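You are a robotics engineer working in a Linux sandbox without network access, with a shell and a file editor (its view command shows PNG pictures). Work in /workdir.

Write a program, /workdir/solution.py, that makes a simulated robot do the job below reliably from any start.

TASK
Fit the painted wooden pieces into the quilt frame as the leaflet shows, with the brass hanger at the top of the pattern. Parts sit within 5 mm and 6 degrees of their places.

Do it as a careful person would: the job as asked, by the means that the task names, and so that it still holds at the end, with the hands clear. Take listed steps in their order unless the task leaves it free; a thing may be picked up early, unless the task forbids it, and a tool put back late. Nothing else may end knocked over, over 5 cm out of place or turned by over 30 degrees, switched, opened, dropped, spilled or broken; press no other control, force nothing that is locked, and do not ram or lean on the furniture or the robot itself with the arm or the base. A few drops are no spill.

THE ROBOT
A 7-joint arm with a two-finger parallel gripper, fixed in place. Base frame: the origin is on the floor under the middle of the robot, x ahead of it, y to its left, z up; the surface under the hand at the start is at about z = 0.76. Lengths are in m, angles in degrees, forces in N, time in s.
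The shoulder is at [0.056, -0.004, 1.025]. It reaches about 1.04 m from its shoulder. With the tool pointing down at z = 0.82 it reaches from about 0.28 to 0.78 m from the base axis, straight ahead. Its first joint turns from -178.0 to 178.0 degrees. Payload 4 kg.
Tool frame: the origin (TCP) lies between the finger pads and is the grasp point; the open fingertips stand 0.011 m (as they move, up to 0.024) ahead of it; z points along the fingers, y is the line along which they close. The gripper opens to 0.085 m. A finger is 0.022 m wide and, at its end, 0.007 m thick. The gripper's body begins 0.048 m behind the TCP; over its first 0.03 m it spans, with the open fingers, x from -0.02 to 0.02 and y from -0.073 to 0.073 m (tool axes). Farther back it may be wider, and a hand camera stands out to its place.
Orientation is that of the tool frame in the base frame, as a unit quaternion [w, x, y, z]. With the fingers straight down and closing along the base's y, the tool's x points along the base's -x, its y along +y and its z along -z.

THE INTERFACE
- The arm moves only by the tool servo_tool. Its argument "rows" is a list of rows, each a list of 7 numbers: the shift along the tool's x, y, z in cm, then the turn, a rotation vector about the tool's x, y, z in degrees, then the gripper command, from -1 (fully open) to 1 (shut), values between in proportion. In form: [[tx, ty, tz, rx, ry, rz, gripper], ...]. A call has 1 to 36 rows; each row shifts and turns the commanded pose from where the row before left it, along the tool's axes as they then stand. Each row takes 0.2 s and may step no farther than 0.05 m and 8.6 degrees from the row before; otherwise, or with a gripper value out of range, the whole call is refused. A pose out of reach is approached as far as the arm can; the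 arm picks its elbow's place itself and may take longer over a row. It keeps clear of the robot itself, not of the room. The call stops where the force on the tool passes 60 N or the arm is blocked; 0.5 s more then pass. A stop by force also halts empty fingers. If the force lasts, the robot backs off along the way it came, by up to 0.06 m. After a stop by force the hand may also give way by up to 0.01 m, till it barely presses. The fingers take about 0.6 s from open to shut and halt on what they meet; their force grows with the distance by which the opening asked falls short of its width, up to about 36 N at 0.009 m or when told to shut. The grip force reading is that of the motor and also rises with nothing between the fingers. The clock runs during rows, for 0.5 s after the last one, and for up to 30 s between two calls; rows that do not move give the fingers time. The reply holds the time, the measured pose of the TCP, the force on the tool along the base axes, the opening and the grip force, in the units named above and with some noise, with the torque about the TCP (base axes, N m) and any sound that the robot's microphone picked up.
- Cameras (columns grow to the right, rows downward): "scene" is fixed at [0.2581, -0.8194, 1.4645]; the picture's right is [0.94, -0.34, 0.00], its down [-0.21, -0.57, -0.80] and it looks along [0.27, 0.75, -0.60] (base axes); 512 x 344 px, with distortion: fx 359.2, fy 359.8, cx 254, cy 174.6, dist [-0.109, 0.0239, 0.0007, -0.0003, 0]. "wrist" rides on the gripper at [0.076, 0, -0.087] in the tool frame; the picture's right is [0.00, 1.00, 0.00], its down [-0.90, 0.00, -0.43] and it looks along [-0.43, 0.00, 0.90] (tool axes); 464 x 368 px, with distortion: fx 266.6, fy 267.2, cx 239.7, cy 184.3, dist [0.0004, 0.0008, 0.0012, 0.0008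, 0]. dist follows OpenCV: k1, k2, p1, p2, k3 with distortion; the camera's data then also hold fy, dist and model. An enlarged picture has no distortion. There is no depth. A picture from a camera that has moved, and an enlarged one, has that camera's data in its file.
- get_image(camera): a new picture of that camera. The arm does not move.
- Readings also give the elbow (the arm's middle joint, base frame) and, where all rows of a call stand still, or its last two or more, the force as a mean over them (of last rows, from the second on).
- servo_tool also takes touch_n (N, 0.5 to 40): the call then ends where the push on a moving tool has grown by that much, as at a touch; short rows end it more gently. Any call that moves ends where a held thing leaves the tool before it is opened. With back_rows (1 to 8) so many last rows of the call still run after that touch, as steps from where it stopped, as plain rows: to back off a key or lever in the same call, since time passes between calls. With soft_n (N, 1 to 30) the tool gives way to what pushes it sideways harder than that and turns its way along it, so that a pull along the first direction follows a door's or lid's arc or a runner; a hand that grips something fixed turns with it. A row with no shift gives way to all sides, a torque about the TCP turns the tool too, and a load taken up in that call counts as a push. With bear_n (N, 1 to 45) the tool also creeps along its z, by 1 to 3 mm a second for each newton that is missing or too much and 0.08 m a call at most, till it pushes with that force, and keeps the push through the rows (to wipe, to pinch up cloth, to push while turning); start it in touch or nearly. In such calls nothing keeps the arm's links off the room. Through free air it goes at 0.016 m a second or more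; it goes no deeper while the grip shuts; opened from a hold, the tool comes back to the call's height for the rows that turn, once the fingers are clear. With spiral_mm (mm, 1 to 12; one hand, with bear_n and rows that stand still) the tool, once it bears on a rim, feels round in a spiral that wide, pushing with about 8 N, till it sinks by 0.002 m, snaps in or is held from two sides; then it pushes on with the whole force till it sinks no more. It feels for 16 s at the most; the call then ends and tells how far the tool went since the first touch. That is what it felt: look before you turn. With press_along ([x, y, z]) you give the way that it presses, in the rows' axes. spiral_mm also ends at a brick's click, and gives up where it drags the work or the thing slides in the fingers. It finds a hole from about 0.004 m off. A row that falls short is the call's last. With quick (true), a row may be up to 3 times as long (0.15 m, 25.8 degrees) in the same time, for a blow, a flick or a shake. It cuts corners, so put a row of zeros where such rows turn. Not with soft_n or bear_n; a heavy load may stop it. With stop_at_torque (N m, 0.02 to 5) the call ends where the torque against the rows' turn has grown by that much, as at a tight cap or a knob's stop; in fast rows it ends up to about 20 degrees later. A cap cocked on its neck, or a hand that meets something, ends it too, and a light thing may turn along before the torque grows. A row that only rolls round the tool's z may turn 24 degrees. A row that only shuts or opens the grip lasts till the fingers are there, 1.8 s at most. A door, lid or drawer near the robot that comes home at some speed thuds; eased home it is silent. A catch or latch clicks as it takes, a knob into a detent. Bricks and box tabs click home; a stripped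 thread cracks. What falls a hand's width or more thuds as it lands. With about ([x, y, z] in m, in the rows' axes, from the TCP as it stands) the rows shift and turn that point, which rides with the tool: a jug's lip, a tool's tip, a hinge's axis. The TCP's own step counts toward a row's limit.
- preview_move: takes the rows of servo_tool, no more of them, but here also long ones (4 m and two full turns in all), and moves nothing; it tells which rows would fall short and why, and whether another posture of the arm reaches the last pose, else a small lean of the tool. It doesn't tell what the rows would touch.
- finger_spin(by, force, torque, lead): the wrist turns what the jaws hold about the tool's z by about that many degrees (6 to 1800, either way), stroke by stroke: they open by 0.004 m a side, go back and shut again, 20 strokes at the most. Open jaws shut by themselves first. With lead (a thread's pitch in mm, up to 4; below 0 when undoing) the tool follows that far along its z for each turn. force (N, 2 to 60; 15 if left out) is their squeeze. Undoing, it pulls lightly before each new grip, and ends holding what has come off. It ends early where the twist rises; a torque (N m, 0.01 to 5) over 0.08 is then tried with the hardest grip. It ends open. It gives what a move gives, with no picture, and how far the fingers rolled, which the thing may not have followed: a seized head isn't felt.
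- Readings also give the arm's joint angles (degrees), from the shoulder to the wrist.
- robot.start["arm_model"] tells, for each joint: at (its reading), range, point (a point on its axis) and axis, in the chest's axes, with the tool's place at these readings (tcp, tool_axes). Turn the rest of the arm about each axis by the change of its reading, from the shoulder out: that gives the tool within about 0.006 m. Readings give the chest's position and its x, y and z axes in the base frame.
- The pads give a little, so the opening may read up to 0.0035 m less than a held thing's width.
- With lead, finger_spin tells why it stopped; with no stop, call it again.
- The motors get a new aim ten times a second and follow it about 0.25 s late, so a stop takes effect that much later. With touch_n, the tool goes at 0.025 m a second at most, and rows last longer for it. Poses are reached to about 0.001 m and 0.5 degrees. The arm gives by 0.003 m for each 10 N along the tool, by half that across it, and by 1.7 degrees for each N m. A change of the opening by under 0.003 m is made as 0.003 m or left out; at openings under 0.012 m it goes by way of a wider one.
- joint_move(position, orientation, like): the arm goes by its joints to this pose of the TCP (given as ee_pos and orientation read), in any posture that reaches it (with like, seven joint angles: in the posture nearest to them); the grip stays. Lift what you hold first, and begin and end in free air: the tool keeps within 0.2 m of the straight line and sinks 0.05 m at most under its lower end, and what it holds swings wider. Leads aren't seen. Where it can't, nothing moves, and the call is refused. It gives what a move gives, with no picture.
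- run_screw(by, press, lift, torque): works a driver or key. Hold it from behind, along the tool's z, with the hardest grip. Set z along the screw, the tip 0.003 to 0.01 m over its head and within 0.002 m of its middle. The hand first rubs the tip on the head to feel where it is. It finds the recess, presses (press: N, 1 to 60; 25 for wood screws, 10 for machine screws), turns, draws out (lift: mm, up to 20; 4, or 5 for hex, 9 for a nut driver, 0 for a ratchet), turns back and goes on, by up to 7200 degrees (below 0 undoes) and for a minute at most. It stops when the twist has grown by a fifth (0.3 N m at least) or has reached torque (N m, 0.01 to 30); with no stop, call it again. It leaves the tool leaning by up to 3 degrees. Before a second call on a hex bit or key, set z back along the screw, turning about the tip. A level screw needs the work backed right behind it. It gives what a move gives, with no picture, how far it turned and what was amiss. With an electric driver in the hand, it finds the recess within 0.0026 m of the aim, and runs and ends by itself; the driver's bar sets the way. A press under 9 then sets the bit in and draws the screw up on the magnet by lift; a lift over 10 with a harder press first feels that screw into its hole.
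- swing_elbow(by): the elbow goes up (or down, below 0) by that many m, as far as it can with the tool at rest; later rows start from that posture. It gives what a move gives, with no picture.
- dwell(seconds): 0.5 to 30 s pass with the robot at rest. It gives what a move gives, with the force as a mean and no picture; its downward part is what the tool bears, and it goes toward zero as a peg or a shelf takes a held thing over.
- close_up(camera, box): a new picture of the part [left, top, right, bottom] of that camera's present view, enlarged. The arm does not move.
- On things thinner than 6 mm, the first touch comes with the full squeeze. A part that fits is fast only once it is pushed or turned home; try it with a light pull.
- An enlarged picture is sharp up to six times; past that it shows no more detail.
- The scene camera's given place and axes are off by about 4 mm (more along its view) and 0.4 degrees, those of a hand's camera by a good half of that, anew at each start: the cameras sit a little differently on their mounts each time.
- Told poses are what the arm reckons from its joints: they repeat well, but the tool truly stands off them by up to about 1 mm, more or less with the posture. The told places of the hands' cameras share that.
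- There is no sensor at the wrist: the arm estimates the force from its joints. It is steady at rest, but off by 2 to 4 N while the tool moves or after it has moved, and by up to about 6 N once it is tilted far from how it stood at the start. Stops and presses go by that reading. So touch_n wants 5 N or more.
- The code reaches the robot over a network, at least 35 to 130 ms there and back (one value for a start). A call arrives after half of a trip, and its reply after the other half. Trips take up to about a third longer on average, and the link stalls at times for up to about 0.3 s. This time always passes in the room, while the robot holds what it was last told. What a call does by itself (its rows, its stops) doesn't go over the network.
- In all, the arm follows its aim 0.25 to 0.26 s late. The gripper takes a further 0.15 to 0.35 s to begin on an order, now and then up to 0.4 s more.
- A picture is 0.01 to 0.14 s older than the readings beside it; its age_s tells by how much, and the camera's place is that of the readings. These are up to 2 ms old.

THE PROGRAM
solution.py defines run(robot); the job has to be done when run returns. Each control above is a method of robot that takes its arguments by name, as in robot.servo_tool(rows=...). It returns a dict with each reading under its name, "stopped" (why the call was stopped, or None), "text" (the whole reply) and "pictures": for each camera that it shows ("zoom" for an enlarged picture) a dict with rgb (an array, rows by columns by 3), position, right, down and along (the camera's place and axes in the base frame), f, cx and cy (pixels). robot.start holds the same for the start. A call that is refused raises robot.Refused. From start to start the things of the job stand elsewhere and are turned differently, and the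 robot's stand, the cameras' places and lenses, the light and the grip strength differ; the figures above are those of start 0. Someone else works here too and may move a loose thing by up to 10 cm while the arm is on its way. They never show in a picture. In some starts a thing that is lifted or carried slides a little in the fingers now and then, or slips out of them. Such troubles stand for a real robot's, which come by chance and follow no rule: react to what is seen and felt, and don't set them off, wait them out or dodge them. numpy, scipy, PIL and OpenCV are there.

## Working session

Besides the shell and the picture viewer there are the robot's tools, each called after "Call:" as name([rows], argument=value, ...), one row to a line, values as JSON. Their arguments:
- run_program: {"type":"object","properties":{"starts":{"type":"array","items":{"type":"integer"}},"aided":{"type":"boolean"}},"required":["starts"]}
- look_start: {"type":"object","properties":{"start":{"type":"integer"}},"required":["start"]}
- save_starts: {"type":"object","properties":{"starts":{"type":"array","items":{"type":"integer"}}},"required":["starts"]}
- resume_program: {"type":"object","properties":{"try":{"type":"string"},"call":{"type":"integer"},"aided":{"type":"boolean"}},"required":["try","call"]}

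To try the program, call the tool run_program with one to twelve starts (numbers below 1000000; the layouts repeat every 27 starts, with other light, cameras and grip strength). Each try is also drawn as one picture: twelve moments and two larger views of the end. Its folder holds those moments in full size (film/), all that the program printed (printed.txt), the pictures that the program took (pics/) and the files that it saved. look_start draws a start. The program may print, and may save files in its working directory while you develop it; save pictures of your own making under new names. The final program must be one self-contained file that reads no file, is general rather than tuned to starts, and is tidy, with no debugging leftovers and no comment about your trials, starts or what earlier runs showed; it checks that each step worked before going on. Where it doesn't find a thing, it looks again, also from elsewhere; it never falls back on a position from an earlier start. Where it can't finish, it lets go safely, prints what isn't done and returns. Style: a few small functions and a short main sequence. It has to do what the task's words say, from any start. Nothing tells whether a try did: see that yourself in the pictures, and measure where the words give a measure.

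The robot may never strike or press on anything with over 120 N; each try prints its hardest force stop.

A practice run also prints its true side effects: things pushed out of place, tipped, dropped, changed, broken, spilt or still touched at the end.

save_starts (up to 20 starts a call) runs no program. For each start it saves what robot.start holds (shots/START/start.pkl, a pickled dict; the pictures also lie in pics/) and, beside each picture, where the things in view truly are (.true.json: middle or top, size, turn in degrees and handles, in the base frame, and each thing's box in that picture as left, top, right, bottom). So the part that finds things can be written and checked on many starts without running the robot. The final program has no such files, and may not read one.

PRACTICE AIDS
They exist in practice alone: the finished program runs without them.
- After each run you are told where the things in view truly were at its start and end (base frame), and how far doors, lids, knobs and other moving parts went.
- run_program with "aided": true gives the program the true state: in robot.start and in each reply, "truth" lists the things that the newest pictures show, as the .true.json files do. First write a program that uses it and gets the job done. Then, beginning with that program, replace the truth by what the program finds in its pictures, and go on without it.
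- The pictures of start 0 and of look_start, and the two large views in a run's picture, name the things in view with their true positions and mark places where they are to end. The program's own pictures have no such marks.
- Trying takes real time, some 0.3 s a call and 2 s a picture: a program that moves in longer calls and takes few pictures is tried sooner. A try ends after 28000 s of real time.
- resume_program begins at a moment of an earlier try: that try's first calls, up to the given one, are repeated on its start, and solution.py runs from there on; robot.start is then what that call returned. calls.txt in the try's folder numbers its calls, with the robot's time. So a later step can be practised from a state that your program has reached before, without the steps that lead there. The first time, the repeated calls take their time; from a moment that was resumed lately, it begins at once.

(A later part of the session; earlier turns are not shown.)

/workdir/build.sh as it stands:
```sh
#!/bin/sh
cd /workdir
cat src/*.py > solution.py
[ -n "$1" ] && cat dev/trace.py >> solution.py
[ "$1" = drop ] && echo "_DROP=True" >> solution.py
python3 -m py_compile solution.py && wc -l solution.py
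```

```bash
cd /workdir && cat src/6_plan.py; cat dev/trace.py | head -120
```

```text
# ---------------------------------------------------------------- planning

CRUISE_Z, APPROACH, HOP, STANDOFF = DESK_Z + 0.09, 0.045, 0.012, 0.004
EYE, SIGHT = np.array([0.076, 0, -0.087]), np.array([-0.24, 0, 0.97])

# `tool` is where the hand grips and `held` how the piece then sits in it. A plan's action is
# "seat", "lay" or "push"; the latter two leave the piece at the pose `end`. `spare` is how much
# wider than the piece the fingers open among the obstacles.
Grip = namedtuple("Grip", "tool held width opening")
Plan = namedtuple("Plan", "action grip end")
Room = namedtuple("Room", "obstacles spare")


def either_way(*values):
    return [0] + [way * value for value in values for way in (1, -1)]


def clearance(tools, boxes, obstacles):
    return gaps([box for tool in tools for box in moved(tool, boxes)], obstacles).min()


def route(arm, scene, goal, boxes, without=None):
    """Waypoints to the goal: up into free air, across, and down; the roomiest of a few."""
    obstacles = scene.obstacles(without)

    def rate(waypoints):
        poses = [p for a, b in zip(waypoints, waypoints[1:]) for p in arm.line(a, b, 0.012, 5)]
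        room = clearance(poses, boxes, obstacles) if all(map(arm.reaches, poses[1:])) else -1
        return min(room, 0.012), -len(poses)

    def exits(tool):
        ways = []
        for back, height, pull in itertools.product((0, 0.06), (0, 0.06, 0.13), (0, 0.07)):
            first = arm.drawn_in(backed(tool, back)) if back else tool
            rise = max(CRUISE_Z + height - min(map(underside, moved(first, boxes))), 0)
            way = [tool, first, arm.drawn_in(shifted(first, UP * rise - pull * scene.board[:3, 0]))]
            ways.append((rate(way[0 if back else 1:]), way))
        return sorted(ways, key=lambda way: way[0], reverse=True)

    def upright(tool):
        wrist = arm.shoulder + arm.wrist(tool)
        return arm.drawn_in(pose([*wrist[:2], max(tool[2, 3], CRUISE_Z + 0.09)], pointing(arm.attitude(tool)[1])))

    room, best, outs, backs = -2, None, exits(arm.aim)[:6], exits(goal)[:6]
    for detour, ((room1, _), out), ((room2, _), back) in itertools.product((False, True), outs, backs):
        if min(room1, room2) > room + 0.001:
            across = [upright(out[-1]), upright(back[-1])] if detour else []
            room3 = min(room1, room2, rate([out[-1], *across, back[-1]])[0])
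            if room3 > room + 0.001:
                room, best = room3, out + across + back[::-1]
    if room < min(clearance([arm.aim], boxes, obstacles), 0) - 0.002:
        raise Trouble("there is no free way for the hand")
    return [b for a, b in zip(best, best[1:]) if max(distance(a, b)) > 1e-4]


def lookout(arm, scene, points, reach, side=0, twist=0):
    """A pose from which the camera has a free view of the points, leaning to one side if it can."""
    middle, obstacles, hand = np.mean(points, 0), scene.obstacles(margin=0.02), hand_boxes(WIDEST)
    outward, best = heading(middle - arm.shoulder), (-1, None)
    for lean, aside, turned, extra in sorted(
            itertools.product((10, 0, 20, 30, 40, 50), either_way(-12, -24), either_way(-30, -60), (0, 0.05)),
            key=lambda c: abs(c[0] - 8) + 2 * abs(c[1]) + abs(c[2]) / 3 + 500 * c[3]):
        rotation = pointing(outward + twist + turned, turn("z", outward) @ np.radians([side + aside, -lean, 0]))
        tool = pose(middle - rotation @ (EYE + (reach + extra) * SIGHT), rotation)
        if arm.reaches(tool) and clearance([tool], hand, obstacles) > 0.005:
            seen = 1 - hidden(np.array(points), apply(tool, EYE), scene.fixtures()).mean()
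            best = max(best, (seen, tool), key=lambda b: b[0])
            if seen == 1:
                break
    if best[1] is None:
        raise Trouble("the camera can't be brought there")
    return best[1]


def failed_before(piece, tool):
    return any(metres < 0.015 and degrees < 10 for metres, degrees in (distance(tool, t) for t in piece.failed_grips))


def grips(arm, piece, room, depths, pitches, rolls=(0,), yaws=(0,), shifts=(0,), axes=range(3)):
    """Grips that the arm reaches without touching anything, the plainest first.

    The hand may pitch about the line that it closes along. It may also roll or yaw against the
    piece, which the closing pads then square up or hold by its corners."""
    top = abs(piece.pose[2, :3]).argmax()
    up, options = np.eye(3)[top] * np.sign(piece.pose[2, top]), []
    for axis, flip, pitch, roll, yaw, shift in itertools.product(axes, (1, -1), pitches, rolls, yaws, shifts):
        if axis == top:
            continue
        across = np.eye(3)[axis] * flip
        along, askew = np.cross(up, across), turn(up, yaw) @ turn(np.cross(up, across), roll)
        opening = 2 * abs(askew @ across) @ piece.half + room.spare
        length = abs(along) @ piece.half
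        if opening - room.spare > WIDEST - 0.0065 or yaw and length > 0.03 or (1 - abs(shift)) * length < 0.008:
            continue
        rotation = turn(across, pitch) @ np.array([along, across, -up]).T
        lean, _, twist = arm.attitude(piece.pose @ pose(rotation=askew @ rotation))
        cost = (abs(pitch) / 2 + np.degrees(np.linalg.norm(lean)) / 2 + 1.5 * abs(roll) + 0.6 * abs(yaw)
                + 40 * abs(shift) + abs(twist) / 12 + 200 * opening)
        tip = shift * length * along + up * (piece.half[top] + PAD_HALF * abs(rotation[:, 0] @ up))
        options.append((cost, askew, rotation, tip, roll, 2 * piece.half[axis], min(opening, WIDEST)))
    for _, askew, rotation, tip, roll, width, opening in sorted(options, key=lambda o: o[0]):
        hand, fingers = hand_boxes(opening), hand_boxes(width)[:4]
        for depth in (d for d in depths if d - width / 2 * abs(np.sin(np.radians(roll))) > 0.0045):
            relative = backed(pose(tip - depth * up, rotation), tip_ahead(width))
            tool = piece.pose @ pose(rotation=askew) @ relative
            way = [tool, shifted(tool, UP * HOP), backed(tool, APPROACH / 2), backed(tool, APPROACH)]
            if failed_before(piece, tool) or not all(map(arm.reaches, way)):
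                break
            if clearance(way, hand[6:], room.obstacles) < -0.004:
                break
            if min(clearance(way, hand, room.obstacles), clearance([tool], fingers, room.obstacles)) >= 0:
                yield Grip(tool, inverse(relative), width, opening)
                break


def seatings(arm, scene, piece, held):
    """Poses of the held piece at its place that the arm reaches, rolled a little if need be."""
    found = []
    for roll, symmetry in itertools.product(either_way(2, 4, 6), piece.symmetries()):
        seat = scene.frame @ piece.place @ pose(UP * piece.half[1] * abs(np.radians(roll)), turn("x", roll))
        tool = seat @ symmetry @ inverse(held)
        square = not piece.outward.any() or abs(tool[:3, 1] @ seat[:3, 1]) > 0.9
        if square and tool[2, 2] < -0.9 and all(arm.reaches(shifted(tool, UP * h)) for h in (0, 0.04)):
            if clearance([tool], hand_boxes(0.04), grown(scene.fixtures(), 0.01)) > 0:
                found.append((10 * abs(roll) + abs(arm.attitude(tool)[2]) / 10, seat, held @ inverse(symmetry)))
    return [(seat, held) for _, seat, held in sorted(found, key=lambda f: f[0])]


def plan_into_frame(arm, scene, piece, room):
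    if abs(piece.pose[2, 2]) > np.cos(np.radians(2)):
        depth = 2 * piece.half[2] - scene.side_wall(piece) - 0.0006
        axes = [axis for axis in (0, 1) if piece.half[axis] == piece.half[1]]
        for grip in grips(arm, piece, room, [depth], either_way(6, 12), axes=axes):
            if seatings(arm, scene, piece, grip.held):
                return Plan("seat", grip, None)
    return None


def free_places(scene, piece, rotation, parking=False):
    """Shifts and turns that put the piece where it has room on the board, each with its cost.
    Roomy places are best; but a piece that is only parked goes well away, into a tight one."""
    others, places = scene.solids(piece)[2:] + grown(scene.fixtures(), 0.035), []
    points = ground_grid(scene.board, (-0.11, 0.11), (-0.345, 0.346), 0.015, 0).reshape(-1, 3)
    rest, half = resting(piece.half, (0, 0), rotation, BOARD_Z), piece.half
    waist = np.array([max(half[0] - 0.015, half[1]), *half[1:]])
    near = np.maximum(0.15 - np.linalg.norm((points - piece.pose[:3, 3])[:, :2], axis=1), 0)
    for yaw in range(0, 360, 15):
        moves = np.array([pose(point, turn("z", yaw)) for point in points])
        room = gaps([Box(p, waist) for p in moves @ rest], others, far=0.06).min(1)
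        local = inverse(scene.board) @ moves @ rest
        inside = (abs(local[:, :2, 3]) + abs(local[:, :2, :3]) @ half < BOARD_HALF[:2] - 0.012).all(1)
        cost = 50 * (room + near) if parking else 50 * (0.06 - room) + 10 * abs(local[:, 0, 3])
        cost[~inside | (room < 0.028)] = np.inf
        places += [(cost[i], moves[i]) for i in np.argsort(cost)[:24:3] if cost[i] < np.inf]
    return places


def way_out(tool):
    """Shifts by which the hand leaves a piece. With one finger over the other it first draws
    away level, so that the upper finger tips the piece onto its foot."""
    back = -tool[:3, 2]
    first = 0.018 * unit(back * [1, 1, 0]) + UP * 0.003 if abs(tool[2, 1]) > 0.4 else 0.012 * back
    return first, 0.03 * back


def laying(arm, scene, piece, grip, rotations, places):
    """Where on the board the held piece can be let go in one of these attitudes, turned as suits."""
    hand, options = hand_boxes(min(grip.width + 0.008, WIDEST)), []
    obstacles = scene.obstacles(piece, 0.015)
    for rank, rotation in enumerate(rotations):
        rest = resting(piece.half, (0, 0), rotation, BOARD_Z)
        tool = rest @ inverse(grip.held)
        drop = max(BOARD_Z + 0.002 - min(map(underside, moved(tool, hand + hand_boxes(grip.width)))), 0)
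        if tool[2, 2] > -np.cos(np.radians(62)) or drop > 0.007:
            continue
        for cost, move in places:
            release = move @ shifted(tool, UP * drop)
            if arm.reaches(release):
                options.append((rank + cost + abs(arm.attitude(release)[2]) / 60, release))
    for _, tool in sorted(options, key=lambda o: o[0]):
        way = [tool, shifted(tool, UP * APPROACH), *(shifted(tool, s) for s in np.cumsum(way_out(tool), 0))]
        if all(map(arm.reaches, way)) and clearance(way, hand, obstacles[:2] + grown(obstacles[2:], 0.006)) >= 0:
            return tool @ grip.held
    return None


def plan_onto_board(arm, scene, piece, room, upright, parking):
    """Lay the piece on the board: as it lies, or turned so far that it comes to rest upright."""
    level, top = levelled(piece.pose[:3, :3])[0], abs(piece.pose[2, :3]).argmax()
    rotations, places = [level], free_places(scene, piece, level, parking)
    depths = np.arange(min(2 * piece.half[top] - 0.0025, 0.022), 0.005, -0.002)
    pitches, yaws = either_way(8, 16, 22, 28, 35, 42, 50, 57), either_way(15, 30, 45)
    if upright and top != 2:
        least = np.degrees(np.arctan2(piece.half[2], piece.half[top])) + 11
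        angles = either_way(*(a for a in (90, 80, 70, 60, 55, 50.5) if a >= least))[1:]
        rotations, yaws = [turn(level[:, 1 - top], a) @ level for a in angles], yaws[:3]
        if 2 * piece.half[1 - top] > WIDEST:
            depths, pitches = [0.007], pitches[:5]
    tried = {}
    for grip in grips(arm, piece, room, depths, pitches, either_way(6, 12, 18), yaws, either_way(0.35, 0.7, 0.85)):
        key = (grip.held.round(3) + 0).tobytes()
        if key not in tried:
            tried[key] = laying(arm, scene, piece, grip, rotations, places)
        if tried[key] is not None:
            return Plan("lay", grip, tried[key])
    return None


def plan_grip(arm, scene, piece, room, seating):
    """Seat the piece if it can be, else stand it upright on the board, else fetch it as it lies."""
    plan = plan_into_frame(arm, scene, piece, room) if seating else None
    plan = plan or plan_onto_board(arm, scene, piece, room, upright=True, parking=not seating)
    if not plan and abs(piece.pose[2, :3]).argmax() != 2:
        plan = plan_onto_board(arm, scene, piece, room, upright=False, parking=not seating)
    return plan


def sides(piece):
    """The lying piece's four sides: each one's outward direction, distance from the middle and half length."""
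    level = levelled(piece.pose[:3, :3])[0]
    axes = np.argsort(abs(level[2]))[:2]
    return [(way * level[:, a], piece.half[a], piece.half[b]) for a, b in (axes, axes[::-1]) for way in (1, -1)]


def ease_of_grip(arm, scene, piece, shift):
    """A rating of the piece's place after a shift: room for the fingers, for the hand, and nearness."""
    middle, top = piece.pose[:3, 3] + shift, corners(piece.box)[:, 2].max()
    pairs = [span(pose([*middle[:2], top], turn("z", heading(out) + a)), (depth, depth + 0.025),
                  (way * at - 0.014, way * at + 0.014), (-0.0065, 0.04))
             for out, depth, length in sides(piece)[::2] if 2 * depth < WIDEST - 0.007
             for at in (length - 0.011, 0, 0.011 - length) for a, way in ((0, 1), (180, -1))]
    for_fingers = gaps(pairs, scene.solids(piece), far=0.001).min(1).reshape(-1, 2).min(1).max()
    column = Box(shifted(piece.pose, shift + UP * 0.05), piece.half + abs(piece.pose[2, :3]) * 0.05)
    beyond_reach = max(np.linalg.norm((middle - arm.shoulder)[:2]) - 0.7, 0)
    return 10 * for_fingers + gaps([column], scene.fixtures(), far=0.08).min() - beyond_reach


def pushes(arm, scene, piece):
    """Sides to push at and free shifts that make the piece easier to grip, the best first."""
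    solids, now, options = scene.solids(piece), ease_of_grip(arm, scene, piece, 0 * UP), []
    for side, slant in itertools.product(sides(piece), either_way(28)):
        for length in np.arange(0.01, 0.125, 0.01):
            shift = -length * turn("z", slant) @ side[0]
            if gaps([Box(shifted(piece.pose, shift + UP * 0.002), piece.half - 0.0015)], solids).min() < 0:
                break
            options.append((ease_of_grip(arm, scene, piece, shift) - now - length / 8 - abs(slant) / 4000, side, shift))
    return [(side, shift) for gain, side, shift in sorted(options, key=lambda o: -o[0]) if gain > 0.002]


def pushing_poses(arm, piece, side, obstacles):
    """Poses in which the shut fingers stand just off this side of the piece, the plainest first."""
    (out, depth, _), hand = side, hand_boxes(0)
    outward, top = heading(piece.pose[:3, 3] - arm.shoulder), corners(piece.box)[:, 2].max()
    levels = np.linspace(underside(piece.box) + 0.003, top - 0.005, 4)
    for lean, aside, turned in itertools.product((0, 12, 25, 40, 52), either_way(45, 90), (180, 90, -90, 0)):
        rotation = pointing(heading(out) + turned, turn("z", outward + aside) @ np.radians([0, -lean, 0]))
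        tips = np.vstack([corners(box) for box in moved(pose(rotation=rotation), hand[:4])])
        tips = tips[tips[:, 2] < tips[:, 2].min() + 0.012]
        if aside and not lean or not arm.reaches(pose(piece.pose[:3, 3], rotation)):
            continue
        for low, off in itertools.product(levels, either_way(0.005)):
            point = piece.pose[:3, 3] + out * (depth + STANDOFF + np.ptp(tips @ out) / 2) + off * np.cross(UP, out)
            tool = pose([*(point - (tips.min(0) + tips.max(0)) / 2)[:2], low - tips[:, 2].min()], rotation)
            way = [backed(tool, d) for d in (0, APPROACH / 4, APPROACH / 2, APPROACH)]
            if not failed_before(piece, tool) and all(map(arm.reaches, way)):
                if clearance(way, hand, obstacles + grown([piece.box], 0.001)) >= 0:
                    yield tool


def plan_push(arm, scene, piece, obstacles):
    """Push a piece that can't be gripped where it is toward open room."""
    starts = {}
    for side, shift in pushes(arm, scene, piece)[:40]:
        key = side[0].tobytes()
        if key not in starts:
            starts[key] = list(itertools.islice(pushing_poses(arm, piece, side, obstacles), 30))
        for tool in starts[key]:
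            way = [shifted(tool, t * (shift + STANDOFF * unit(shift))) for t in np.linspace(0.2, 1, 5)]
            way += [backed(way[-1], d) for d in (APPROACH / 2, APPROACH)]
            if all(map(arm.reaches, way)) and clearance(way, hand_boxes(0), obstacles) >= 0:
                return Plan("push", Grip(tool, inverse(tool) @ piece.pose, 0, 0), shifted(piece.pose, shift))
    return None


def in_the_way(arm, scene, piece, room, seating):
    """The loose piece, if any, that keeps the hand from a grip that it would have in this room."""
    others = [other for other in scene.loose(piece) if gaps([piece.box], [other.box], far=0.1).min() < 0.1]
    plan = others and plan_grip(arm, scene, piece, room, seating)
    if not plan:
        return None
    way = [backed(plan.grip.tool, d) for d in (0, APPROACH / 2, APPROACH)]
    return min(others, key=lambda other: clearance(way, hand_boxes(plan.grip.opening), [other.box]))


def choose(arm, scene, piece, seating, depth):
    """The piece to take in hand next, which is this one or one in its way, and the plan for it."""
    home = [Box(scene.frame @ piece.place @ pose(UP * 0.02), piece.half + 0.015)]
    for other in scene.loose(piece):
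        if seating and gaps(home, [other.box]).min() < 0:
            return choose(arm, scene, other, False, depth - 1)
    for margin, spare in ((0.008, 0.013), (0.003, 0.007)):
        plan = plan_grip(arm, scene, piece, Room(scene.obstacles(piece, margin), spare), seating)
        cleared = Room(scene.obstacles(piece, margin, loose=False), spare)
        other = not plan and depth > 0 and in_the_way(arm, scene, piece, cleared, seating)
        choice = (piece, plan) if plan else other and choose(arm, scene, other, False, depth - 1)
        if choice:
            return choice
    for margin in (0.008, 0.002):
        plan = plan_push(arm, scene, piece, scene.obstacles(piece, margin))
        if plan:
            return piece, plan
    return None




# ======== development tracer ========
import sys, pickle as _pk, time as _tm, traceback as _tb, copy as _cp
_DROP=False
_S=dict(truth={},rec=[],n=0,t=0,bad=0)
def _P(*a): print(f"[{_S['n']:3d} {_S['t']:4.0f}s]",*a,file=_S['out'],flush=True)
class _Rec:
    def __init__(s,r):
        s._r=r; s.start=r.start; s.Refused=r.Refused
        for t in r.start.get('truth') or []: _S['truth'][t['name']]=t
    def __getattr__(s,n):
        def f(**k):
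            if _S['n']>(2200 if _DROP else 1400) or _S['bad']>14: raise RuntimeError('dev abort')
            rows=np.array(k.get('rows',[[0]*7]))
            if _DROP and _S.get('armed') and rows[0,6]==1 and np.linalg.norm(rows[:,:3].sum(0))>11.5 and 'touch_n' not in k:
                _S['armed']=False; i=int(len(rows)*min(_RNG.uniform(.2,1.15),1))-1; rows=np.vstack([rows,np.zeros((3,7))])[:i+3]; rows[i:,6]=-1
                s._r.servo_tool(rows=rows.tolist()); _S['n']+=1; _S['rec'].append(('drop',{},{})); k={'rows':[[0]*6+[1]]*3}; _P('   FORCED DROP')
            r=getattr(s._r,n)(**k); _S['n']+=1; _S['t']=r.get('time_s',_S['t'])
            for t in r.get('truth') or []: _S['truth'][t['name']]=t
            q={a:b for a,b in r.items() if a!='pictures'}
            q['pictures']={c:{**p,'rgb':cv2.imencode('.png',p['rgb'])[1]} for c,p in (r.get('pictures') or {}).items()}
            _S['rec'].append((n,k,q))
            if r.get('stopped'): _P('   STOP',r['stopped'][:75],r.get('force'),r.get('gripper_width'))
            if n=='swing_elbow': _P('   elbow',r['joint angles'],r['ee_pos'])
            if 'sound' in r.get('text','').lower(): _P('   SOUND',[l for l in r['text'].split('\n') if 'sound' in l.lower()])
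            return r
        return f
def _err(p,P):
    t=_S['truth'].get(p.name)
    if P is None or t is None: return ''
    d=(P[:3,3]-t['centre'])*1e3; tl=np.degrees(np.arccos(min(1,abs(P[2,2])))); tt=min(t['tilt'],180-t['tilt'])
    per=90 if p.half[0]<.015 else 180; dy=(heading(P[:3,0])-t['yaw']+per/2)%per-per/2
    return f"err{d.round(1)} yaw{dy:.1f} tilt {tl:.1f}/{tt}"+(' BAD' if abs(d).max()>3 or abs(tl-tt)>5 else '')
def _wrap(name,after):
    f=globals()[name]
    def g(*a,**k):
        t0=_tm.process_time(); r=f(*a,**k); m=after(r,*a,**k)
        if m: _P(m,f'({_tm.process_time()-t0:.1f}s)' if _tm.process_time()-t0>2 else '')
        return r
    globals()[name]=g
def _tell(arm,p,plan):
    if not plan: return f'PLAN {p.name}: none'
    g=plan.grip; s=f'PLAN {p.name}: {plan.action} w{g.width*1e3:.0f} lean{np.degrees(np.linalg.norm(arm.attitude(g.tool)[0])):.0f} mis{distance(p.pose,g.tool@g.held)[1]:.0f} tw{arm.attitude(g.tool)[2]:.0f}'
    if plan.action=='lay': s+=f' -> lean{np.degrees(np.linalg.norm(arm.attitude(plan.end@inverse(g.held))[0])):.0f} left{np.degrees(np.arccos(min(1,abs(plan.end[2,2])))):.0f}'
    if plan.action=='push': s+=f' by {(plan.end-p.pose)[:3,3]*1e3}'
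    return s
_wrap('choose',lambda r,arm,sc,p,*a,**k:_tell(arm,*r) if r else _tell(arm,p,None))
_wrap('stand_back',lambda r,arm,sc:'FINAL '+' | '.join(_err(p,p.pose).replace('err','') for p in sc.pieces if not p.seated or 'BAD' in _err(p,p.pose)))
_wrap('refit_piece',lambda r,v,p,sc:(sys._getframe(2).f_code.co_name!='is_its_twin' or r[1]>.4) and f'  refit {p.name} x{len(v)} {r[1]:.2f} {_err(p,r[0])} misfit {min(99,misfit(sc,p,r[0])*1e3):.1f}')
_wrap('search_piece',lambda r,v,p,sc,ar:(len(v)<5 or not r or r[0][1]<.45 or 'BAD' in _err(p,r[0][0])) and (f'  search {p.name} '+' '.join(f'{s:.2f}' for _,s in r[:3])+' '+(_err(p,r[0][0]) if r else '')))
_wrap('fit_frame',lambda r,v,sc,*a:f'  frame {r[1]:.2f} moved {(inverse(sc.frame)@r[0])[:2,3]*1e3} {heading((inverse(sc.frame)@r[0])[:,0]):.2f}')
_wrap('fit_held',lambda r,v,p,tool,held,tr:f'  held {r[1]:.2f} change {(r[0]-held)[:3,3]*1e3} {np.degrees(rotation_vector(r[0][:3,:3]@held[:3,:3].T))} {_err(p,tool@r[0])}')
_wrap('calibrate',lambda r,*a:f'  mount {r[:3,3]*1e3} {np.degrees(rotation_vector(r[:3,:3]))}')
_wrap('white_balance',lambda r,*a:f'  balance {(r*BOARD_GREY).round(3).tolist()}')
_wrap('fit_leaflet',lambda r,v,b:f"  leaflet {apply(inverse(b),r[:3,3])*1e3} err {(r[:3,3]-_S['truth'].get('leaflet',{'centre':r[:3,3]})['centre'])*1e3}")
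_wrap('approach',lambda r,arm,sc,p,g,v:f'  approach corr {(r-g.tool)[:3,3]*1e3} {_err(p,p.pose)} j {np.round(arm.reply["joint angles"]).astype(int).tolist()}')
_RNG=np.random.default_rng(); _DONE=set()
def _arm(r,arm,sc,p,*a):
    _S['armed']=p.name not in _DONE and _RNG.random()<.75
    if _S['armed']: _DONE.add(p.name)
_wrap('pick_up',_arm)
def _sv(*a):
    _S['bad']+=2
_wrap('survey',_sv)
def _home(r,v,sc,p):
    h=sc.frame@p.place; keep=p.pose; p.pose=h; q=sc.quilt(p)
    m=f"  HOME {p.name} {r} at_home {fit(v, box_edges(p.half), [h], np.array(FLAT) / 100, (3, 2, 2), colour=p.colour, blockers=q)[1][0]:.2f} paint {painted(v,p,q):.2f} {_err(p,h)}"; p.pose=keep
    _S['bad']=0 if r else _S['bad']+3
    return m
_wrap('is_home',_home)
_wrap('find_pieces',lambda r,v,sc:'  unassigned/bad: '+str([p.name for p in sc.pieces if not p.seated and (p.pose is None or 'BAD' in _err(p,p.pose))]))
def _lower(arm,poses,wall,f=lower_into_place):
    feel=arm.feel; notes=[]
    def g(t,*a):
        r=feel(t,*a); notes.append(",".join(f"{x:.1f}" for x in (inverse(t)@arm.tool)[:3,3]*1e3)); return r
    arm.feel=g
    try: r=f(arm,poses,wall)
    finally: del arm.feel
    _P('  insert',r,*(notes if not r else notes[-2:])); return r
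lower_into_place=_lower
_run=run
def run(robot):
    global print
    np.set_printoptions(precision=1,suppress=True,linewidth=200)
    _S['out']=open('out.txt','w'); import builtins
    def print(*a,**k):
        if k.get('file'): return builtins.print(*a,**k)
        _P('>>>',*a); _S['bad']+=1
    try: _run(_Rec(robot))
    except Exception: _P('CRASH',_tb.format_exc())
    _pk.dump((robot.start,_S['rec']),open('rec.pkl','wb'))
```

```bash
cd /workdir && ./build.sh && awk 'length>120' solution.py | wc -l && df -h /workdir | tail -1
```

```text
1616 solution.py
0
/dev/vda        252G  2.8G   79G   4% /
```

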